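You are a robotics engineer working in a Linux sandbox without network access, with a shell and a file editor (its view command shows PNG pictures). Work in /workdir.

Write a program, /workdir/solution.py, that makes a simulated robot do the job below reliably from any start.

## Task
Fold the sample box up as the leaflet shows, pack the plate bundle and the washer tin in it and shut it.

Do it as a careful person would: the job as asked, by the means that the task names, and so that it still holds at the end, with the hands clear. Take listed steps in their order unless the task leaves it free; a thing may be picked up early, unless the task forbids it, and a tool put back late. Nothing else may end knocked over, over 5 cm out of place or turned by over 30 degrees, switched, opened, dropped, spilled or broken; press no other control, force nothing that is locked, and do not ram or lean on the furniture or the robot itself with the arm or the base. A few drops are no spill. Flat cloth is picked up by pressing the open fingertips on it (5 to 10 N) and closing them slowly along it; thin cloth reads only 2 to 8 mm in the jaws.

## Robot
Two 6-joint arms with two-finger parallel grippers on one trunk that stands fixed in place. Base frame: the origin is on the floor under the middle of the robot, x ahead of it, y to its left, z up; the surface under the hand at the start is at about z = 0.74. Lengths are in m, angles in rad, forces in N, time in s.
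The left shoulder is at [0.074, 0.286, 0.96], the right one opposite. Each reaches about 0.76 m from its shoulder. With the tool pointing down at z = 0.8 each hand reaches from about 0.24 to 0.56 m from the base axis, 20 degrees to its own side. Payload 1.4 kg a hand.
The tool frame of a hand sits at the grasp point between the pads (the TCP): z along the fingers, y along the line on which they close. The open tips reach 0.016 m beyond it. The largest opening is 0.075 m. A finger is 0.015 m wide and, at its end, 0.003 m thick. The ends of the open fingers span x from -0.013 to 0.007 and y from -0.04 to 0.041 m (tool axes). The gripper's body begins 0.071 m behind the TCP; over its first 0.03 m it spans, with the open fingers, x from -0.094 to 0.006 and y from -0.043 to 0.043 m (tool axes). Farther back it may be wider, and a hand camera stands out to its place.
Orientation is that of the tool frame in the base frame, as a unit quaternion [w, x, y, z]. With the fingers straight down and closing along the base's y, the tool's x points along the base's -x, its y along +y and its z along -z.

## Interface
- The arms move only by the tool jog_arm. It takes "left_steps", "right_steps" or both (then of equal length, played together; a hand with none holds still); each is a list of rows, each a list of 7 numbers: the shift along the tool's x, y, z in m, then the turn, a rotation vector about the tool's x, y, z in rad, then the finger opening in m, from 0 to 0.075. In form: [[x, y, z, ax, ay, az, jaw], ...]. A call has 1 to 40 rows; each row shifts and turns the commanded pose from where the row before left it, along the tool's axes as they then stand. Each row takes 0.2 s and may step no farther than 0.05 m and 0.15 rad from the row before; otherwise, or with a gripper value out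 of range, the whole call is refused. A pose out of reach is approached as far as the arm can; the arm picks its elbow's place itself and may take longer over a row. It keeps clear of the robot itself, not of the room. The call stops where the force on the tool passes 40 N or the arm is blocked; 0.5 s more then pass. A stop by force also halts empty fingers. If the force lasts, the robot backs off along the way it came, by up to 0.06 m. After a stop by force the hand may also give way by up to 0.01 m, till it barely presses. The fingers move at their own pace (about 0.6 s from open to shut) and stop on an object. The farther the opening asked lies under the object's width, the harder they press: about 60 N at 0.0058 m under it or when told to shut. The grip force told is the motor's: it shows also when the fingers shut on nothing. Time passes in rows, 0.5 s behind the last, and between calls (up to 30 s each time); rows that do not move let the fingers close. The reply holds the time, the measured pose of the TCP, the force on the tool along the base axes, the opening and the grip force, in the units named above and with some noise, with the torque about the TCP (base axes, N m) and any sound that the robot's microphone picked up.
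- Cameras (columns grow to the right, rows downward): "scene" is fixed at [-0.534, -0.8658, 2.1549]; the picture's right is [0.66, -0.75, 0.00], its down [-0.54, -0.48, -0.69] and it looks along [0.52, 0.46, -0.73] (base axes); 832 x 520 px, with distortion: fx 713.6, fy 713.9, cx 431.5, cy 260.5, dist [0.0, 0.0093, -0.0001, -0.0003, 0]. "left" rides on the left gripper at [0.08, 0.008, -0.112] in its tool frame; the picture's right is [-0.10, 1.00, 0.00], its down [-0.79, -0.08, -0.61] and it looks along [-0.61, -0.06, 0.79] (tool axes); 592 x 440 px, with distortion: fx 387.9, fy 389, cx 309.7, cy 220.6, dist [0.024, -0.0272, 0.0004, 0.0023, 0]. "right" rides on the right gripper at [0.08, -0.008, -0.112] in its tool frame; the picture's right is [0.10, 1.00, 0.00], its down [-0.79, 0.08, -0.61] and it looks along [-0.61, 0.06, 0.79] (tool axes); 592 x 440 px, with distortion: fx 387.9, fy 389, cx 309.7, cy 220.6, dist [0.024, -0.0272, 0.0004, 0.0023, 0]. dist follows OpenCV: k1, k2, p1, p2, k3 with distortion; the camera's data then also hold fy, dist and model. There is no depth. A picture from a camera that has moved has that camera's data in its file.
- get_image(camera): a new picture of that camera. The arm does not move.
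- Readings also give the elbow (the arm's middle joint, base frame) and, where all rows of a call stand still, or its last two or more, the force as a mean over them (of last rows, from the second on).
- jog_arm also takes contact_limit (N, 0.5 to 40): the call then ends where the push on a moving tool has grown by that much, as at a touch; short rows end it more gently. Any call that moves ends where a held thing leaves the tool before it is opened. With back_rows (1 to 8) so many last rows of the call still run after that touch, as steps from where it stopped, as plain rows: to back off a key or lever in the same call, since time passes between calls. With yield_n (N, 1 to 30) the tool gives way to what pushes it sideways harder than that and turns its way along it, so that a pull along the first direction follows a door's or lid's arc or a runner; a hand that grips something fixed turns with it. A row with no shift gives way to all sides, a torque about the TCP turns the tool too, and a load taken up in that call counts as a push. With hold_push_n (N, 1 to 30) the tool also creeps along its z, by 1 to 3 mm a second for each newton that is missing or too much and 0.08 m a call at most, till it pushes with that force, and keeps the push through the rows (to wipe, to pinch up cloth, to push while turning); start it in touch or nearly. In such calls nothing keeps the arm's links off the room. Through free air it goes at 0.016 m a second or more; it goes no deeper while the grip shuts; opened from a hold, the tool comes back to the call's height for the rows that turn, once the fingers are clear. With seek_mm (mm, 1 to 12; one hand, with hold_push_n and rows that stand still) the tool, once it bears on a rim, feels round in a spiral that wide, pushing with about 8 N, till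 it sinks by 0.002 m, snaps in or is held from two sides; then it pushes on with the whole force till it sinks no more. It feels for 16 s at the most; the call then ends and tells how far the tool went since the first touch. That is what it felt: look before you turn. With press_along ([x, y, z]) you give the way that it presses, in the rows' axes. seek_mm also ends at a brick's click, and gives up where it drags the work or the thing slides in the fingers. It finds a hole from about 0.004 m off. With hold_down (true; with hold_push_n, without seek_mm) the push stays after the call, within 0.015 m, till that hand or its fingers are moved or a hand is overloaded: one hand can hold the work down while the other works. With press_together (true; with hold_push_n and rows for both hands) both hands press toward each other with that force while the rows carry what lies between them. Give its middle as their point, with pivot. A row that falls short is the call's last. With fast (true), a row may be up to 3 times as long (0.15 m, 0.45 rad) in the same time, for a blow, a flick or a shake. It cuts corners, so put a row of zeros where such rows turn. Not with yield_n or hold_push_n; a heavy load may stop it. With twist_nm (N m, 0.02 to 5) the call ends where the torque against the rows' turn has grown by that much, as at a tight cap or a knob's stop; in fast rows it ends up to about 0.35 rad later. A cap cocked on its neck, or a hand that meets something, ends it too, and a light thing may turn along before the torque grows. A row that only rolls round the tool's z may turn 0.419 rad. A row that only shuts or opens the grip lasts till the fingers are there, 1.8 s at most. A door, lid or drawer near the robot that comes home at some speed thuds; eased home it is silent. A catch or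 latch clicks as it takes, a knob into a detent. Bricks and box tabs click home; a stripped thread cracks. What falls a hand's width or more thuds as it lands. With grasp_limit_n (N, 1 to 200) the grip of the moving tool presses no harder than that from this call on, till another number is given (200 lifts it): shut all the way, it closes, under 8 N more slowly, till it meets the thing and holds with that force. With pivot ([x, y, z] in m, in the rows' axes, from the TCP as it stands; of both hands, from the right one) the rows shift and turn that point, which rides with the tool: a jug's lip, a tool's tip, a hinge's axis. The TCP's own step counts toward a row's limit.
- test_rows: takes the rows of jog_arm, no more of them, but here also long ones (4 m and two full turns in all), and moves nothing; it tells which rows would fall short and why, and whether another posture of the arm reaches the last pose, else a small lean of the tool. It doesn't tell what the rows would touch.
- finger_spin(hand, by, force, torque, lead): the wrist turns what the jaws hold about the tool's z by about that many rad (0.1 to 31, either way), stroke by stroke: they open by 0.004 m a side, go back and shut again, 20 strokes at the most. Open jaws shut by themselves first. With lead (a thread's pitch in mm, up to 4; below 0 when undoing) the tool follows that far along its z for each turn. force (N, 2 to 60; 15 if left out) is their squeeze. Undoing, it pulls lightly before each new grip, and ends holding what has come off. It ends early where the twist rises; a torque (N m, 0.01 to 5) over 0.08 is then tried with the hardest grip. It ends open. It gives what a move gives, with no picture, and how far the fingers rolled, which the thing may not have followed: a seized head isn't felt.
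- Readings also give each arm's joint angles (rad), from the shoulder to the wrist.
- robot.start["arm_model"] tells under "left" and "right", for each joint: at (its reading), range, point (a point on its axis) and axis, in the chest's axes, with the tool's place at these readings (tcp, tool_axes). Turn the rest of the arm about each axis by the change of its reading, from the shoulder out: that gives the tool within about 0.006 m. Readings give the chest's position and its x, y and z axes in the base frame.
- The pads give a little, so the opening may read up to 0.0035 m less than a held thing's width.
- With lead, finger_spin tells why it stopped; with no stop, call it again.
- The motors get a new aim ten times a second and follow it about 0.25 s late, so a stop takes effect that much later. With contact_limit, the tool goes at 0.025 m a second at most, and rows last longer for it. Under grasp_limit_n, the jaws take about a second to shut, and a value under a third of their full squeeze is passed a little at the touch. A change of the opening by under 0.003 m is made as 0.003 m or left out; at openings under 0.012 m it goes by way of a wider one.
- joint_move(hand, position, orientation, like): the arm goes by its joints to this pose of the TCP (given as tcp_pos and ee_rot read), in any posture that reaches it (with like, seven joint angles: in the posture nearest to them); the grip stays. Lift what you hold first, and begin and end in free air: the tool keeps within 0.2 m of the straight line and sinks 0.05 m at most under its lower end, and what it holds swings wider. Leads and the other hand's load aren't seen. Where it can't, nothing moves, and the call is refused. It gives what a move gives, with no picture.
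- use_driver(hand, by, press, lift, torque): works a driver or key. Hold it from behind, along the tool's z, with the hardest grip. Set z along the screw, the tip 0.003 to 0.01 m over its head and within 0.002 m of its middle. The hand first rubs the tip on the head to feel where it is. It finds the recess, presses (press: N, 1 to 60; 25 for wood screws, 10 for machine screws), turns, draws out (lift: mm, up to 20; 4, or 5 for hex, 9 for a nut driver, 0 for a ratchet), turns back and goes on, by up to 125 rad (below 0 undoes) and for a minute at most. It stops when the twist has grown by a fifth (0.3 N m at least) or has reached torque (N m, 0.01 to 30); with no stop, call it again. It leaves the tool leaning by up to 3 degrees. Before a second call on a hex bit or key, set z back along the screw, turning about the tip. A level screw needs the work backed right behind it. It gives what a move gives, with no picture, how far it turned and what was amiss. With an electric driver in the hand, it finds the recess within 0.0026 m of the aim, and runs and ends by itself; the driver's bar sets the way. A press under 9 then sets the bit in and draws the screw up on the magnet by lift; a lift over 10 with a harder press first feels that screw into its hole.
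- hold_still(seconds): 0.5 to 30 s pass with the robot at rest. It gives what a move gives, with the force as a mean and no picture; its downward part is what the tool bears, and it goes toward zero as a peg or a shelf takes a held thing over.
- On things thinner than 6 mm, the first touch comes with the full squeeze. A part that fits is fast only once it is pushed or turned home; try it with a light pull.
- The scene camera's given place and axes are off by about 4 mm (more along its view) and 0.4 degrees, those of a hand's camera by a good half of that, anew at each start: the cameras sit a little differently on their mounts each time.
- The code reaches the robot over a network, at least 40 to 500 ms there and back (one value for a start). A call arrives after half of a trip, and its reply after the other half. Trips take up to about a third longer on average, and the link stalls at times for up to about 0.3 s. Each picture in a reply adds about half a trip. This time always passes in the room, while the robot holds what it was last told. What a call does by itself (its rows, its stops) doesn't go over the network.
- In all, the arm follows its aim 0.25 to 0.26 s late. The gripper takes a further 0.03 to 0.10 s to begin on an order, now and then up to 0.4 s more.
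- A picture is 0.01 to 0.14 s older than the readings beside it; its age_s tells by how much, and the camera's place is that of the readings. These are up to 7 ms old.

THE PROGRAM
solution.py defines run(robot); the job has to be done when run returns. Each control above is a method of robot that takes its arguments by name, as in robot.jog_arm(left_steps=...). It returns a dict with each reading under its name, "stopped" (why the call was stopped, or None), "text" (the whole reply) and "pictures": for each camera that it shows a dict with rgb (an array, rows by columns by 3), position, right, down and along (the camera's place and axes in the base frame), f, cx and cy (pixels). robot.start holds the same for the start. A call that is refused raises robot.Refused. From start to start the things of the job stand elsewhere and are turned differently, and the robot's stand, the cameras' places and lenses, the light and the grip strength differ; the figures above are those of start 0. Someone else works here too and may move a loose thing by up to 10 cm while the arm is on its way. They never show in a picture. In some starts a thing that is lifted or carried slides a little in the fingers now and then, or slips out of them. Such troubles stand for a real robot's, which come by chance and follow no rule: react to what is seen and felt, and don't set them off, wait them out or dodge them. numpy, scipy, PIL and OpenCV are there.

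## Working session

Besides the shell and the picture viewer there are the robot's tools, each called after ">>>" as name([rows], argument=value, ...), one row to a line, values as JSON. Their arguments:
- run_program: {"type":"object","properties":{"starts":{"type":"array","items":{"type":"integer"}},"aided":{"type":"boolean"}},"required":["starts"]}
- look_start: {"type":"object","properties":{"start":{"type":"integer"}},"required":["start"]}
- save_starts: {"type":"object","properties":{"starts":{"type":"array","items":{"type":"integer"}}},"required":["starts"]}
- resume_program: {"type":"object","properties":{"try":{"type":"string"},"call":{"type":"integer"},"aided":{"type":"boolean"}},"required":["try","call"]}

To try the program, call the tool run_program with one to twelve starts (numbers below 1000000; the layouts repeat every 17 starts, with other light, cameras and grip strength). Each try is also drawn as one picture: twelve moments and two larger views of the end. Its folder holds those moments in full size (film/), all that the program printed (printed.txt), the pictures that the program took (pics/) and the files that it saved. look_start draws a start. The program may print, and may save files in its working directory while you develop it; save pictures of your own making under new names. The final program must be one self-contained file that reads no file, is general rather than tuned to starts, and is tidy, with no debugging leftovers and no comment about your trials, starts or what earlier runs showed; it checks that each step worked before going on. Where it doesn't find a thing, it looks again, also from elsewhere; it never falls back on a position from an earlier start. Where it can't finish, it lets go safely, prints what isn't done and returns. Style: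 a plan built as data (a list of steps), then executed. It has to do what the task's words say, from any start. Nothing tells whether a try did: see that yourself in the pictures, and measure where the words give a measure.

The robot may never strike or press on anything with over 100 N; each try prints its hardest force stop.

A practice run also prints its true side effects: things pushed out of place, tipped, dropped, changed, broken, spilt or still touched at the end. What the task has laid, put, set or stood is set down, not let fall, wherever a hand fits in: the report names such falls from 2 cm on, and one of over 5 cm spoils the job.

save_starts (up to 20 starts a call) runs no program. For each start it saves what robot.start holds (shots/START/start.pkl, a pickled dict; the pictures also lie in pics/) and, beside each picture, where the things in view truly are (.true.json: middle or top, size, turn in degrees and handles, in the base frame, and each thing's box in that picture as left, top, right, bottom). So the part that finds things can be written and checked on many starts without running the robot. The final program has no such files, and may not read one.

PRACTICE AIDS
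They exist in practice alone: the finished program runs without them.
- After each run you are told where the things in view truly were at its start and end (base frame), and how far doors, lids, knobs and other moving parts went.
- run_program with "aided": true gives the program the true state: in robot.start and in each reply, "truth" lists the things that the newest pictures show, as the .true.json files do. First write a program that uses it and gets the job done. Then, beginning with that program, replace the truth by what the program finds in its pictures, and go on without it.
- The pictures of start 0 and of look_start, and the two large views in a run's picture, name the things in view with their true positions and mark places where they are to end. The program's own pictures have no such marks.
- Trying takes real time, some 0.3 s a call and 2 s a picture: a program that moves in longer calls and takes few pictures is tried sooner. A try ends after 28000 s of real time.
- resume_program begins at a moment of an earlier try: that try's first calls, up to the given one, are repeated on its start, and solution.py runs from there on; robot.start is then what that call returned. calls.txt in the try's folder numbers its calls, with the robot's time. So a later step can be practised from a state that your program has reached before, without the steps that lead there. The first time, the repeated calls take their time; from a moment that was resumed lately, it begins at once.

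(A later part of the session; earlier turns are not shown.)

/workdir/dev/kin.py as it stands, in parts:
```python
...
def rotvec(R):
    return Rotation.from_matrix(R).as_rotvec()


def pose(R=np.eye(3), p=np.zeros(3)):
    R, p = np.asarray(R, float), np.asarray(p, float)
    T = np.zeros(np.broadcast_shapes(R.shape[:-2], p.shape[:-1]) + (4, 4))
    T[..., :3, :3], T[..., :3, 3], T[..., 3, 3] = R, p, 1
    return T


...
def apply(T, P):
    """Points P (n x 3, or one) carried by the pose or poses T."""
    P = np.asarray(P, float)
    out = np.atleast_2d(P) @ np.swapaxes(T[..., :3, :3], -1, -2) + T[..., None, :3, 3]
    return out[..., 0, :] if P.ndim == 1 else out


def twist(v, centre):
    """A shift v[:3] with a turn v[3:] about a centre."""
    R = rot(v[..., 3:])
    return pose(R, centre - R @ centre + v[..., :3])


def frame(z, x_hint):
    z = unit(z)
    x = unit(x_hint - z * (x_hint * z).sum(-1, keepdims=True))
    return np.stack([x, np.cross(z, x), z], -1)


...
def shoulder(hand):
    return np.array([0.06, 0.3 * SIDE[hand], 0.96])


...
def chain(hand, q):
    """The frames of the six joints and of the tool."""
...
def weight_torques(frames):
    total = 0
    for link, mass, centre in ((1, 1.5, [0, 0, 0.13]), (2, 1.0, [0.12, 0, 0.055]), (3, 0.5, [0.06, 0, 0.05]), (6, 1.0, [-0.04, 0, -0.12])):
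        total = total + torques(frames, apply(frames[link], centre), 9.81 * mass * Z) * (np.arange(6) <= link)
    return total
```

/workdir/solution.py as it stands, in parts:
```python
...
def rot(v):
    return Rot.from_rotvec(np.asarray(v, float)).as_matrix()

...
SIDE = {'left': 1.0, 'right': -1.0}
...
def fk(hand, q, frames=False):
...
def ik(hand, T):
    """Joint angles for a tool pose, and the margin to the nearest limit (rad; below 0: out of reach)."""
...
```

View /workdir/v/leaf.png

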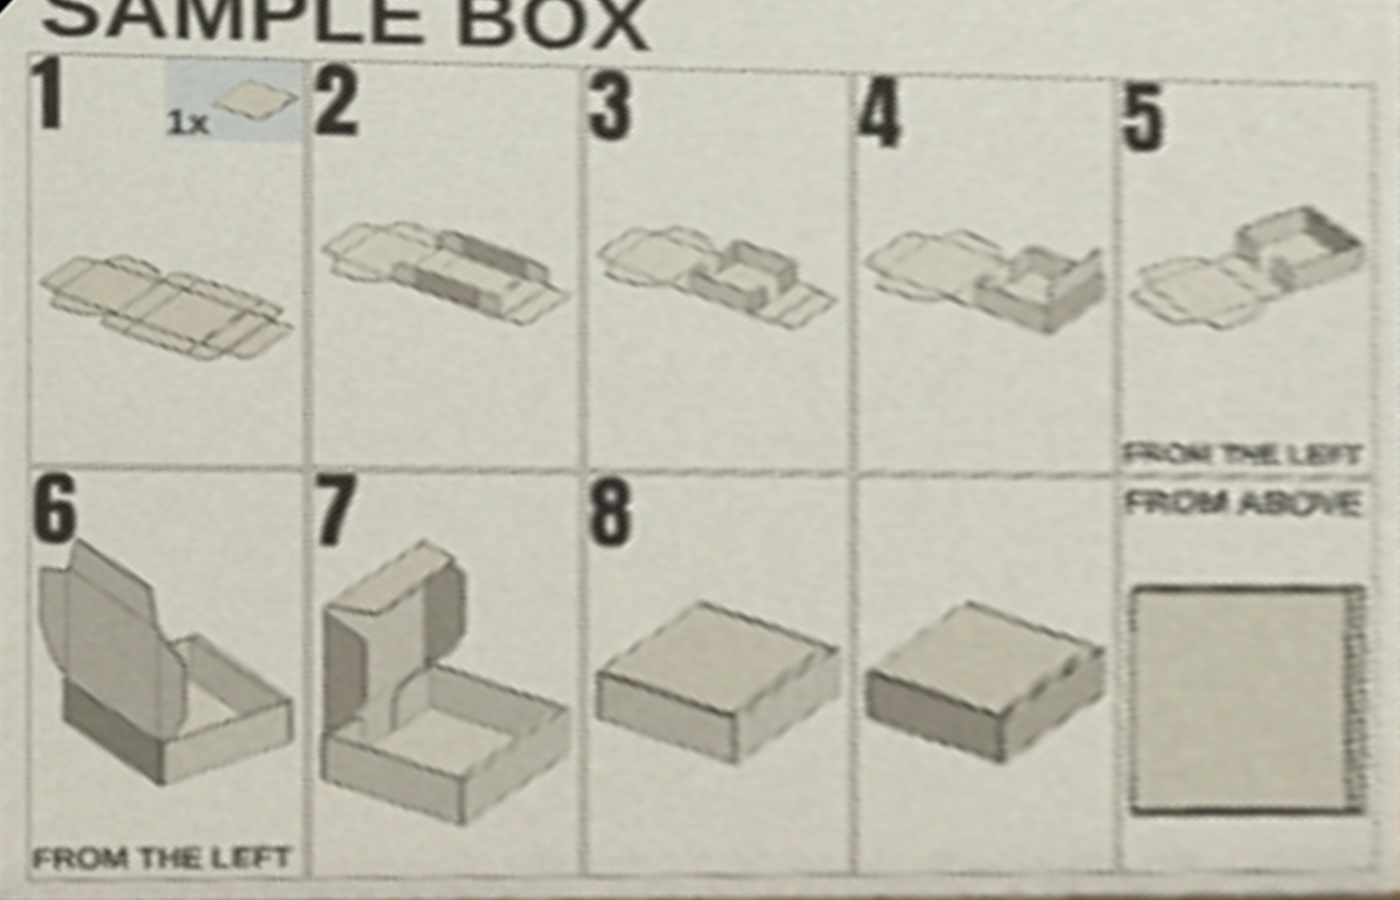

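View /workdir/v/scenes0.png

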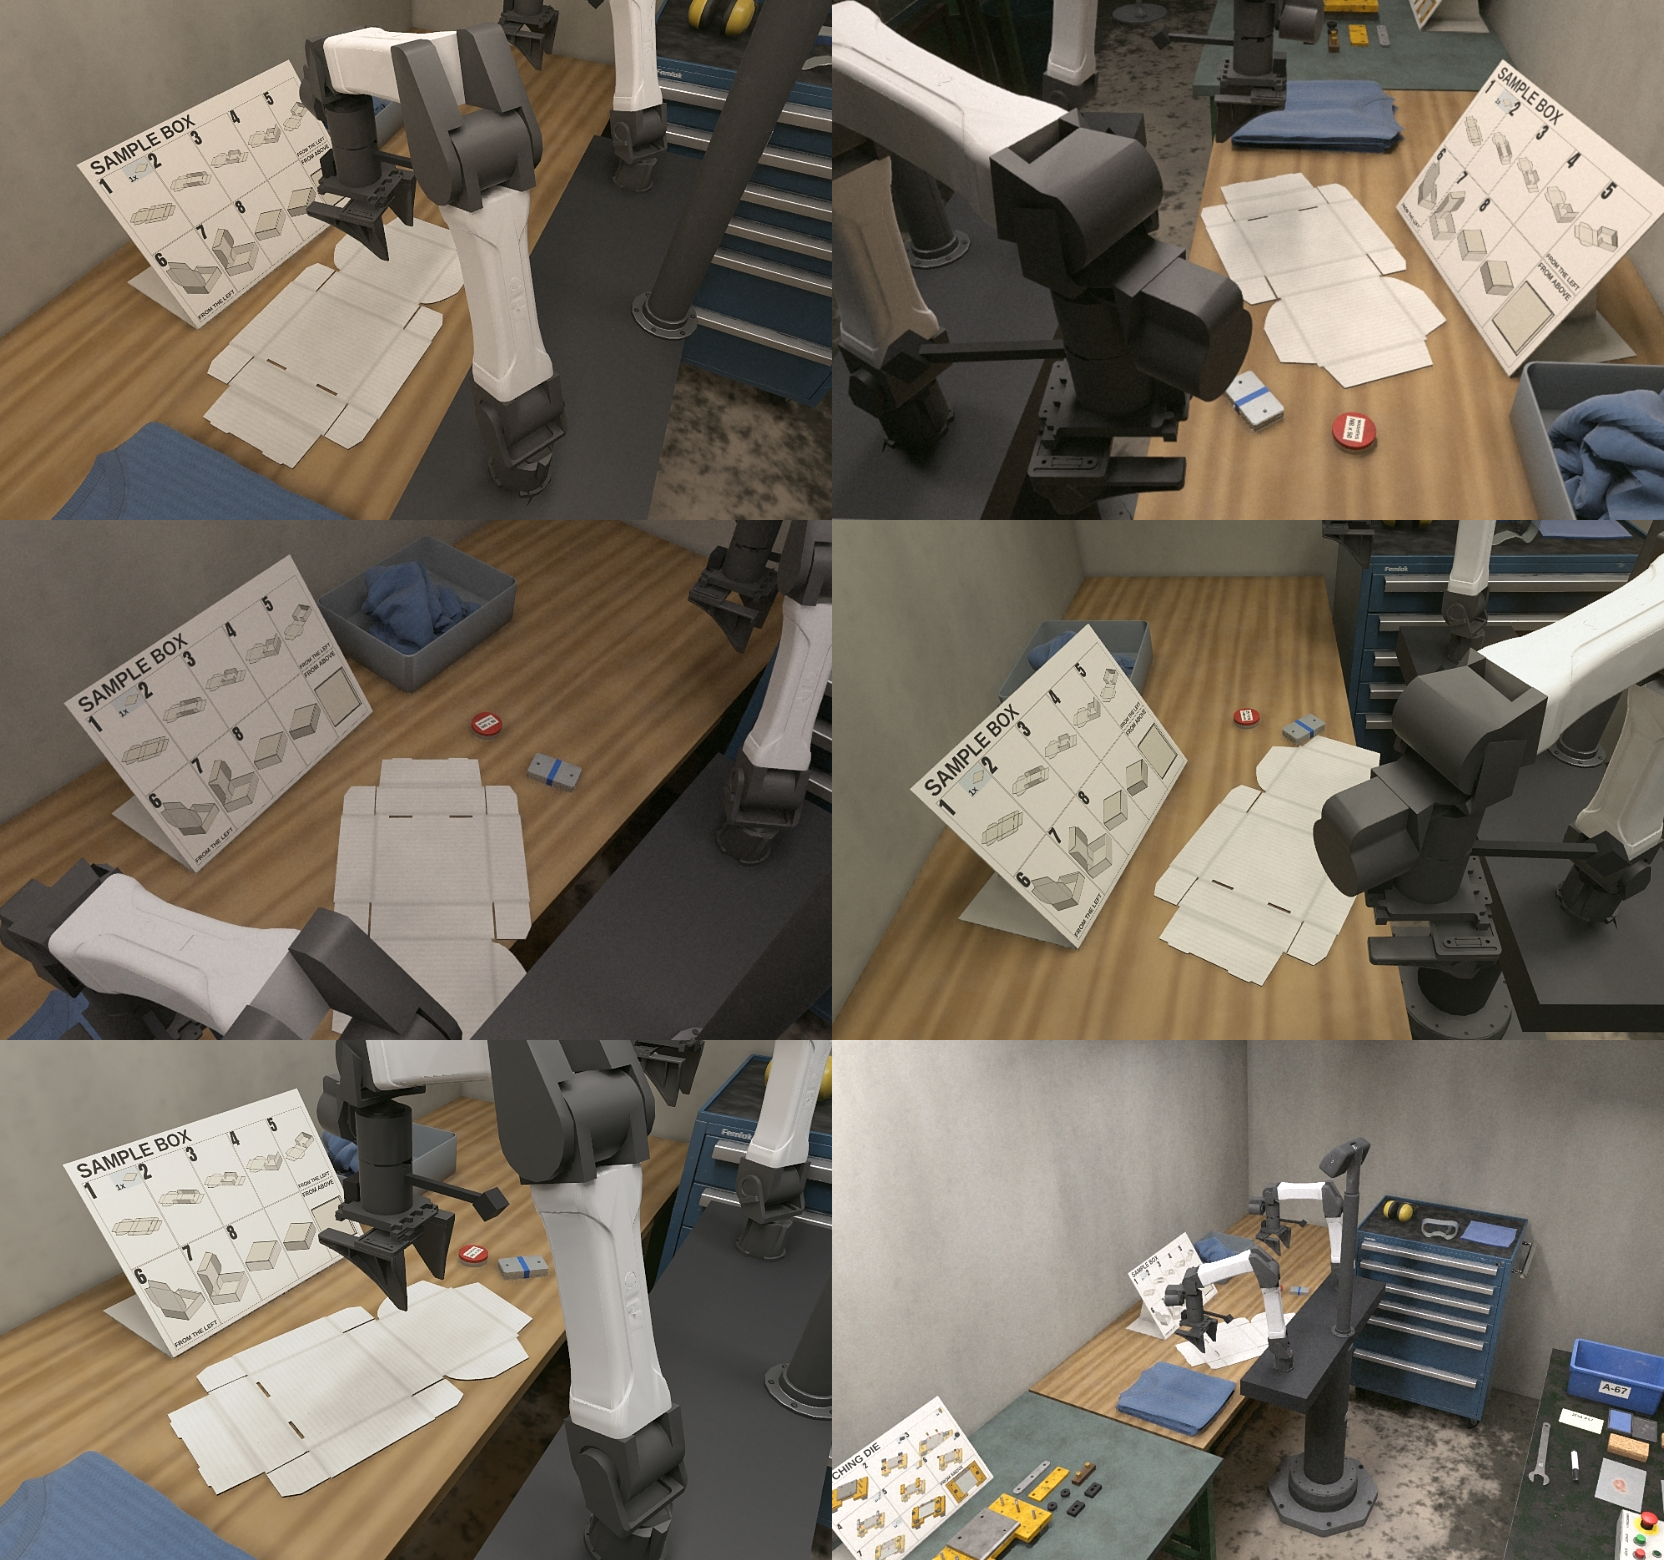

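```bash
cd /workdir; python3 - <<'E'
import pickle
s=pickle.load(open('shots/1/start.pkl','rb'))
for k,v in s.items():
    if k=='pictures':
        for c,d in v.items(): print(c,{a:(b if a!='rgb' else b.shape) for a,b in d.items()})
    else: print(k,str(v)[:1500])
E
ls runs/012_start11/pics | head; cat dev/mont.py; cat dev/old/kin.py | head -40
```

```text
stopped None
text time: 0.0
left_tcp_pos: [0.3196, 0.0962, 0.9529]
left_ee_rot: [0.002, 0.002, 1.0, -0.007]
left_contact_force: [0.5, 0.1, -0.4]
left_torque: [0.02, 0.02, -0.02]
left_grip_width: 0.0749
left_finger_force: 0.1
left_joint angles: [0.586, 0.353, 0.0, 1.515, 1.264, 1.562, 0.583]
left_elbow: [0.153, 0.2379, 1.2081]
right_tcp_pos: [0.3169, -0.5397, 0.9533]
right_ee_rot: [0.002, 0.001, 1.0, -0.009]
right_contact_force: [-0.4, 0.1, 0.5]
right_torque: [-0.01, -0.01, 0.0]
right_grip_width: 0.0749
right_finger_force: 0.2
right_joint angles: [-0.668, 0.428, 0.0, 1.41, 1.292, 1.583, -0.667]
right_elbow: [0.162, -0.3801, 1.2]
chest position: [0.0, 0.0, 0.9601]
chest axes: [[1.0, 0.0, 0.0], [0.0, 1.0, 0.0], [0.0, 0.0, 1.0]]
time 0.0
left_tcp_pos [0.3196, 0.0962, 0.9529]
left_ee_rot [0.002, 0.002, 1.0, -0.007]
left_contact_force [0.5, 0.1, -0.4]
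left_torque [0.02, 0.02, -0.02]
left_grip_width 0.0749
left_finger_force 0.1
left_joint angles [0.586, 0.353, 0.0, 1.515, 1.264, 1.562, 0.583]
left_elbow [0.153, 0.2379, 1.2081]
right_tcp_pos [0.3169, -0.5397, 0.9533]
right_ee_rot [0.002, 0.001, 1.0, -0.009]
right_contact_force [-0.4, 0.1, 0.5]
right_torque [-0.01, -0.01, 0.0]
right_grip_width 0.0749
right_finger_force 0.2
right_joint angles [-0.668, 0.428, 0.0, 1.41, 1.292, 1.583, -0.667]
right_elbow [0.162, -0.3801, 1.2]
chest position [0.0, 0.0, 0.9601]
chest axes [[1.0, 0.0, 0.0], [0.0, 1.0, 0.0], [0.0, 0.0, 1.0]]
scene {'position': array([0.0195, 0.6166, 1.4636]), 'right': array([-0.8943, -0.4475,  0.    ]), 'down': array([-0.3098,  0.619 , -0.7218]), 'along': array([ 0.323 , -0.6454, -0.6921]), 'f': 567.5, 'cx': 431.5, 'cy': 260.5, 'fy': 567.8, 'dist': array([ 0.    ,  0.0093, -0.0001, -0.0003,  0.    ]), 'model': 'radial', 'age_s': 0.069, 'rgb': (520, 832, 3)}
right {'position': array([ 0.2373, -0.5448,  1.0656]), 'right': array([-0.0966,  0.9952, -0.0183]), 'down': array([0.7842, 0.0874, 0.6144]), 'along': array([ 0.613 ,  0.045 , -0.7888]), 'f': 387.9, 'cx': 309.7, 'cy': 220.6, 'fy': 389.0, 'dist': array([ 0.024 , -0.0272,  0.0004,  0.0023,  0.    ]), 'model': 'radial', 'age_s': 0.033, 'rgb': (440, 592, 3)}
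left {'position': array([0.2397, 0.1062, 1.0647]), 'right': array([ 0.1001,  0.9949, -0.0138]), 'down': array([ 0.7835, -0.0702,  0.6175]), 'along': array([ 0.6133, -0.0726, -0.7865]), 'f': 387.9, 'cx': 309.7, 'cy': 220.6, 'fy': 389.0, 'dist': array([ 0.024 , -0.0272,  0.0004,  0.0023,  0.    ]), 'model': 'radial', 'age_s': 0.052, 'rgb': (440, 592, 3)}
arm_model {'left': {'at': [0.5873, 0.35325, 0.0, 1.5146, 1.26292, 1.56172, 0.58346], 'range': [[-2.58309, 3.01942], [-1.53589, 2.05949], [0.0, 0.0], [0.03491, 3.05433], [-1.53589, 1.53589], [0.03491, 3.10669], [-2.05949, 2.05949]], 'point': [[0.06, 0.3, -0.0409], [0.0766, 0.2889, 0.0], [0.0766, 0.2889, 0.0], [0.1527, 0.2383, 0.2477], [0.3623, 0.0987, 0.2334], [0.3959, 0.0764, 0.1598], [0.3631, 0.0978, 0.1241]], 'axis': [[0.0, 0.0, -1.0], [0.5541, 0.8324, 0.0], [0.0, 0.0, 0.0], [0.5541, 0.8324, 0.0], [0.5541, 0.8324, 0.0], [0.8324, -0.5541, 0.0109], [-0.004, 0.0136, 0.9999]], 'slides': [False, False, False, False, False, False, False], 'tcp': [0.3196, 0.0962, -0.0071], 'tool_axes': [[-1.0, 0.0038, -0.004], [0.0038, 0.9999, -0.0136], [0.004, -0.0136, -0.9999]]}, 'right': {'at': [-0.66794, 0.42726, 0.0, 1.41005, 1.29085, 1.58214, -0.66619], 'range': [[-2.58309, 3.01942], [-1.53589, 2.05949], [0.0, 0.0], [0.03491, 3.05433], [-1.53589, 1.53589], [0.03491, 3.10669], [-2.05949, 2.05949]], 'point': [[0.06, -0.3, -0.0409], [0.0757, -0.3124, 0.0], [0.0757, -0.3124, 0.0], [0.1616, -0.3801, 0.2403], [0.3595, -0.5363, 0.2336], [0.3913, -0.5614, 0.1602], [0.3604, -0.5376, 0.1243]], 'axis': [[0.0, 0.0, 1.0], [0.6194, 0.7851, 0.0], [0.0, 0.0, 0.0], [0.6194, 0.7851, 0.0], [0.6194, 0.7851, 0.0], [-0.785, 0.6194, -0.0135], [0.0035, -0.0173, -0.9998]], 'slides': [False, False, False, False, False, False, False], 'tcp': [0.3169, -0.5397, -0.0068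], 'tool_axes': [[-1.0, 0.0018, -0.0036], [0.0019, 0.9999, -0.
000_left.json
000_left.png
000_right.json
000_right.png
000_scene.json
000_scene.png
004_left.json
004_left.png
006_left.json
006_left.png
import sys,glob
from PIL import Image,ImageDraw
def mont(files,out,cols=3,w=592):
    ims=[Image.open(f).convert('RGB') for f in files]
    ims=[i.resize((w,int(i.height*w/i.width)),Image.LANCZOS) for i in ims]
    h=max(i.height for i in ims)
    M=Image.new('RGB',(w*min(cols,len(ims)),h*((len(ims)+cols-1)//cols)))
    for k,(i,f) in enumerate(zip(ims,files)):
        ImageDraw.Draw(i).text((4,4),f.split('/')[-1],fill=(255,255,0))
        M.paste(i,(w*(k%cols),h*(k//cols)))
    M.save(out)
if __name__=='__main__':
    mont(sys.argv[3:],'/workdir/v/m.png',int(sys.argv[1]),int(sys.argv[2]))
import numpy as np
from scipy.spatial.transform import Rotation as Rot

def rot(v):
    return Rot.from_rotvec(np.asarray(v, float)).as_matrix()

def rotvec(R):
    return Rot.from_matrix(R).as_rotvec()

def quat_R(q):
    return Rot.from_quat([q[1], q[2], q[3], q[0]]).as_matrix()

def unit(v):
    v = np.asarray(v, float)
    return v / np.linalg.norm(v)

def pose(R, p):
    T = np.eye(4); T[:3, :3] = R; T[:3, 3] = p
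    return T

X, Y, Z = np.eye(3)
SIDE = {'left': 1.0, 'right': -1.0}
LIM = np.array([[-2.58, 2.58], [-1.536, 2.059], [0.035, 3.054], [-1.536, 1.536], [-1.536, 1.536], [-2.059, 2.059]])
TOOL = np.array([[0, 0, 1.], [0, 1, 0], [-1, 0, 0]])

def canon(hand, q7):
    s = SIDE[hand]
    return np.array([-s * q7[0], q7[1], q7[3], q7[4], s * (q7[5] - np.pi / 2), -s * q7[6]])

def fk(hand, q, frames=False):
    p = np.array([0.06, 0.3 * SIDE[hand], 0.96]); R = rot(Z * q[0]); F = []
    p = p + R @ [0.02, 0, 0]; R = R @ rot(Y * q[1]); F.append(pose(R, p))
    p = p + R @ [0, 0, 0.264]; R = R @ rot(Y * (q[2] - np.pi / 2)); F.append(pose(R, p))
    p = p + R @ [0.245, 0, 0.06]; R = R @ rot(Y * q[3]); F.append(pose(R, p))
    p = p + R @ [0.074, 0, 0]; R = R @ rot(Z * q[4]); F.append(pose(R, p))
    R = R @ rot(X * q[5]); T = pose(R @ TOOL, p + R @ [0.1663, 0, -0.044])
    return (T, F) if frames else T

def ik(hand, T):
    """Joint angles for a tool pose, and the margin to the nearest limit (rad; below 0: out of reach)."""
```

```bash
cd /workdir/dev; cat a7.py; python3 - <<'E'
import pickle
A=pickle.load(open('a7.pkl','rb'))
for run,(B,R) in A.items():
    print(run,len(R),R[0][3].keys(),R[0][4].keys())
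B,V=pickle.load(open('../runs/012_start11/views.pkl','rb'))
print(V[3][1]['text'])
E
cat ../runs/012_start11/calls.txt | head -8 | cut -c1-300
```

```text
import pickle,sys
for f in('kin','body','blank','base'): exec(open(f+'.py').read())
np.set_printoptions(precision=1,suppress=True,linewidth=200)
allr={};ims=[]
for run in sys.argv[1:]:
  B,V=pickle.load(open(f'../runs/{run}/views.pkl','rb'));R=[]
  for h,r,cam in V:
    T=pose(quat_R(r[h+'_ee_rot']),r[h+'_tcp_pos']);cam['tool']=T
    fr=free_mask(cam,h,0.0)
    f=fit_flat(cam,B,fr,(45,30,20,12,8,5,3,3))
    if f is None: print('none');continue
    E=B@np.linalg.inv(f['T']);Tt=E@T
    q=canon(h,r[h+'_joint angles']);dq=ik(h,Tt)[0]-ik(h,T)[0]
    R.append((h,T,Tt,f,cam))
    if len(R)%4==0: print(h[0],f['n'],len(f['res']),'%.2f'%f['rms'],((Tt-T)[:3,3]*1000),np.degrees(rotvec(E[:3,:3])),'dq',np.degrees(dq))
    im=cam['rgb'][:,:,::-1].copy();im[fr==0]//=2
    for p in project(cam,apply(f['T'],flat_marks()[0])): 
        if abs(p).max()<2000: cv2.circle(im,(int(p[0]*8),int(p[1]*8)),8,(0,0,255),-1,cv2.LINE_AA,3)
    ims.append(im)
  allr[run]=(B,R)
pickle.dump(allr,open('a7.pkl','wb'))
cv2.imwrite('../v/m.png',np.vstack([np.hstack(ims[i:i+42:14]) for i in (3,49)]))
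012_start11 44 dict_keys(['T', 'H', 'n', 'rms', 'uv', 'res', 'I', 'idx']) dict_keys(['position', 'right', 'down', 'along', 'f', 'cx', 'cy', 'fy', 'dist', 'model', 'age_s', 'rgb', 'tool'])
012_start12 44 dict_keys(['T', 'H', 'n', 'rms', 'uv', 'res', 'I', 'idx']) dict_keys(['position', 'right', 'down', 'along', 'f', 'cx', 'cy', 'fy', 'dist', 'model', 'age_s', 'rgb', 'tool'])
time: 14.9
left_tcp_pos: [0.4072, 0.0964, 0.8765]
left_ee_rot: [-0.073, -0.582, 0.747, -0.313]
left_contact_force: [0.1, -0.4, 0.9]
left_torque: [0.01, 0.06, 0.01]
left_grip_width: 0.0
left_finger_force: 45.2
left_joint angles: [0.232, 0.304, 0.0, 2.183, 0.211, 1.07, 1.67]
left_elbow: [0.156, 0.277, 1.2119]
right_tcp_pos: [0.28, -0.5008, 0.9953]
right_ee_rot: [0.0, 0.264, 0.965, -0.002]
right_contact_force: [-0.2, 0.7, 0.6]
right_torque: [-0.02, 0.0, 0.02]
right_grip_width: 0.0
right_finger_force: 45.0
right_joint angles: [-0.712, 0.265, 0.0, 1.463, 1.41, 1.574, -0.176]
right_elbow: [0.1279, -0.3579, 1.215]
left joints allow a turn about the tool's z of: [3.84, -0.349]
chest position: [-0.0, -0.0001, 0.96]
chest axes: [[1.0, 0.0, 0.0], [0.0, 1.0, 0.0], [0.0, 0.0, 1.0]]
1 1.8 s jog_arm
2 6.8 s jog_arm
3 7.2 s get_image
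4 9.3 s jog_arm
5 9.6 s get_image
6 11.9 s jog_arm
7 12.3 s get_image
8 14.9 s jog_arm
```

```bash
cd /workdir/dev; cat > calib.py <<'E'


# ---------------------------------------------------------------- what is known about arms, cameras and the box's place

def read_pose(reading, hand):
    w, x, y, z = reading[hand + '_ee_rot']
    return pose(Rotation.from_quat([x, y, z, w]).as_matrix(), reading[hand + '_tcp_pos'])


def camera_pose(picture):
    return pose(frame(picture['along'], np.asarray(picture['right'])), picture['position'])


def small(v):
    return pose(rot(v[..., 3:]), v[..., :3])


def as_vector(T):
    return np.concatenate([T[..., :3, 3], rotvec(T[..., :3, :3])], -1)


class Belief:
    """A Kalman filter over the box's place, the scene camera's error and each arm's errors:
    stand, joint zeros, flex under load, camera mount, and a rest that holds only near the last look."""

    ARM = np.r_[[0.002] * 3, [0.005] * 3, [0.035] * 6, 0, 0.002, 0.002, 0.008, 0.008, 0, [0.002] * 3, [0.004] * 3,
                [0.0011] * 3, [0.0035] * 3]
    AT = {'left': 9, 'right': 39}

    def __init__(self, start):
        self.x = np.zeros(69)
        self.P = np.diag(np.r_[0.1, 0.1, 0.3, 0.004, 0.004, 0.007, [0.007] * 3, self.ARM, self.ARM] ** 2)
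        self.looked = {h: ik(h, read_pose(start, h))[0] for h in SIDE}
        self.mount = {h: inv(read_pose(start, h)) @ camera_pose(start['pictures'][h]) for h in SIDE}
        self.scene = camera_pose(start['pictures']['scene'])

    def nearness(self, hand, q):
        return np.exp(-np.linalg.norm((q - self.looked[hand]) * [1, 1, 1, 0.7, 0.7, 0.3], axis=-1) / 0.8)

    def box(self, x=None):
        x = self.x if x is None else x
        return pose(rot(x[..., 2:3] * Z), x[..., :1] * X + x[..., 1:2] * Y + TABLE * Z)

    def tool(self, hand, q, x=None):
        """Where the tool truly is when the joints read q."""
        p = (self.x if x is None else x)[..., self.AT[hand]:]
        T = fk(hand, q + p[..., 6:12] + p[..., 12:18] * weight_torques(chain(hand, q)))
        return twist(p[..., :6], shoulder(hand)) @ T @ small(p[..., 24:30] * self.nearness(hand, q)[..., None])

    def joints(self, hand, T):
        """The readings at which the tool truly has the pose T, and their margin to the limits."""
        aim = T
        for _ in range(3):
            q = ik(hand, aim)[0]
            aim = aim @ inv(self.tool(hand, q)) @ T
        return ik(hand, aim)

    def camera(self, name, q=None, x=None):
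        x = self.x if x is None else x
        if name == 'scene':
            return self.scene @ small(x[..., 3:9])
        return self.tool(name, q, x) @ self.mount[name] @ small(x[..., self.AT[name] + 18:self.AT[name] + 24])

    def posture(self, picture, hand):
        return ik(hand, camera_pose(picture) @ inv(self.mount[hand]))[0]

    def move_on(self, hand, q):
        """Lets the local rest fade for a look from a new posture."""
        k, near = slice(self.AT[hand] + 24, self.AT[hand] + 30), min(self.nearness(hand, q), 0.97)
        self.x[k] *= near
        self.P[k] *= near
        self.P[:, k] *= near
        self.P[k, k] += np.diag((1 - near ** 2) * self.ARM[24:] ** 2)
        self.looked[hand] = q

    def loosen(self, shift, turn):
        """The box may have moved."""
        self.P[:3, :3] += np.diag([shift, shift, turn]) ** 2

    def place(self, x, y, yaw, shift=0.01, turn=0.04):
        self.x[:3], self.P[:3], self.P[:, :3] = (x, y, yaw), 0, 0
        self.loosen(shift, turn)

    def view(self, name, q, x=None):
        """The box's pose in a camera's frame."""
        return inv(self.camera(name, q, x)) @ self.box(x)

    def slope(self, function, x):
        values = function(np.vstack([x, x + 1e-6 * np.eye(len(x))]))
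        return values[0], (values[1:] - values[0]).T / 1e-6

    def view_spread(self, name, q):
        seen = inv(self.view(name, q))
        J = self.slope(lambda x: as_vector(seen @ self.view(name, q, x)), self.x)[1]
        return J @ self.P @ J.T

    def learn(self, function, information):
        """Takes in that function(state) is zero, with this inverse covariance."""
        x = self.x
        for _ in range(3):
            miss, J = self.slope(function, x)
            gain = self.P @ J.T @ information @ np.linalg.inv(np.eye(len(miss)) + J @ self.P @ J.T @ information)
            x = self.x - gain @ (miss + J @ (self.x - x))
        self.x, P = x, self.P - gain @ J @ self.P
        self.P = (P + P.T) / 2

    def learn_view(self, name, q, seen, information):
        self.learn(lambda x: as_vector(inv(seen) @ self.view(name, q, x)), information)
E
cat > t1.py <<'E'
import pickle,sys,time
for f in('kin','body','calib'): exec(open(f+'.py').read())
np.set_printoptions(precision=1,suppress=True,linewidth=200)
A=pickle.load(open('a7.pkl','rb'))
for run,(B,R) in A.items():
    st=pickle.load(open(f'../shots/{run.split("start")[1]}/start.pkl','rb'))
    for trial in range(1):
        b=Belief(st); b.place(B[0,3]+.005,B[1,3]-.005,np.arctan2(B[1,0],B[0,0])+.02); errs=[]; t0=time.time()
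        for h,T,Tt,f,cam in R:
            q=b.posture(cam,h); b.move_on(h,q); C=camera_pose(cam)
            seen=inv(C)@f['T']; c=C[:3,3]
            # information of twist about c in world -> of right-multiplied small()
            J=np.column_stack([(lambda D:np.r_[apply(D,c)-c,rotvec(D[:3,:3])])(f['T']@small(e*1e-6)@inv(f['T']))/1e-6 for e in np.eye(6)])
            H=J.T@f['H']@J
            pred=b.view(h,q); tipc=apply(inv(b.mount[h]),[0,0,.016])
            e=apply(inv(seen),tipc)-apply(inv(pred),tipc); errs.append(e*1000)
            b.learn_view(h,q,seen,H)
        errs=np.array(errs)
        print(run,time.time()-t0,'err',np.linalg.norm(errs,axis=1))
        print(' rms late',np.sqrt((np.r_[errs[6:22],errs[28:]]**2).mean(0)),'box',(b.box()-B)[:2,3]*1000)
        for h in SIDE:
            p=b.x[b.AT[h]:];print('  stand',p[:3]*1000,np.degrees(p[3:6]),'zero',np.degrees(p[6:12]),'flex',p[12:18]*1000,'mount',p[18:21]*1000,np.degrees(p[21:24]))
E
python3 t1.py
```

```text
012_start11 0.3304736614227295 err [9.6 9.  6.4 5.4 0.7 2.9 3.6 1.2 3.1 1.1 1.9 0.6 4.8 3.6 1.7 2.2 1.3 2.9 1.8 2.1 1.6 2.1 8.1 2.8 3.2 4.6 2.1 1.2 0.9 1.4 2.  7.9 2.2 1.1 0.3 2.2 1.9 2.8 1.7 2.8 1.7 1.6 2.  0.7]
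 rms late [1.5 1.7 1.2] box [-5.7  0.9]
  stand [ 0.5 -2.  -0.9] [ 0.1 -0.9  0. ] zero [ 0.5  0.2 -0.1  2.   1.1 -4.5] flex [  0.   -0.4  -1.2 -12.1 -11.3   0. ] mount [-1.1 -0.4 -4.6] [-0.2  0.1  0.1]
  stand [-0.   1.8 -3. ] [-0.3 -0.5  0. ] zero [ 1.1 -1.5  1.1 -0.7 -1.9 -2.6] flex [ 0.  -1.2 -0.6 -7.8 -4.2  0. ] mount [ 1.1 -0.   1.3] [-0.1  0.2  0.1]
012_start12 0.2938370704650879 err [ 9.3  5.2  4.5  1.6  3.4  4.8  2.5  0.1  3.6  1.4  3.9  3.5  2.   2.1  1.3  2.3  1.8  1.2  1.4  5.6  2.7  4.2 10.3  7.2  3.1  1.9  2.8  3.6  1.   1.6  1.3  0.6  3.3  4.   1.1  1.8  2.1  1.9  1.9
  3.1  0.8  2.3  1.6  0.9]
 rms late [1.4 1.6 1.2] box [ -6.  -11.9]
  stand [-0.3  0.  -0.1] [ 0.2 -0.6 -0. ] zero [-1.6 -0.1 -0.2  0.2  0.6 -3.7] flex [  0.   -0.8  -1.1  -7.7 -13.4   0. ] mount [2.  3.4 0.7] [-0.2 -0.1 -0.2]
  stand [ 0.8  0.2 -3.7] [-0.5 -0.3 -0. ] zero [-0.9 -1.   0.9  2.9 -1.4 -0.5] flex [  0.   -1.1   0.1  -9.9 -10.6   0. ] mount [ 0.4 -2.1  0.5] [0.1 0.2 0.1]
```

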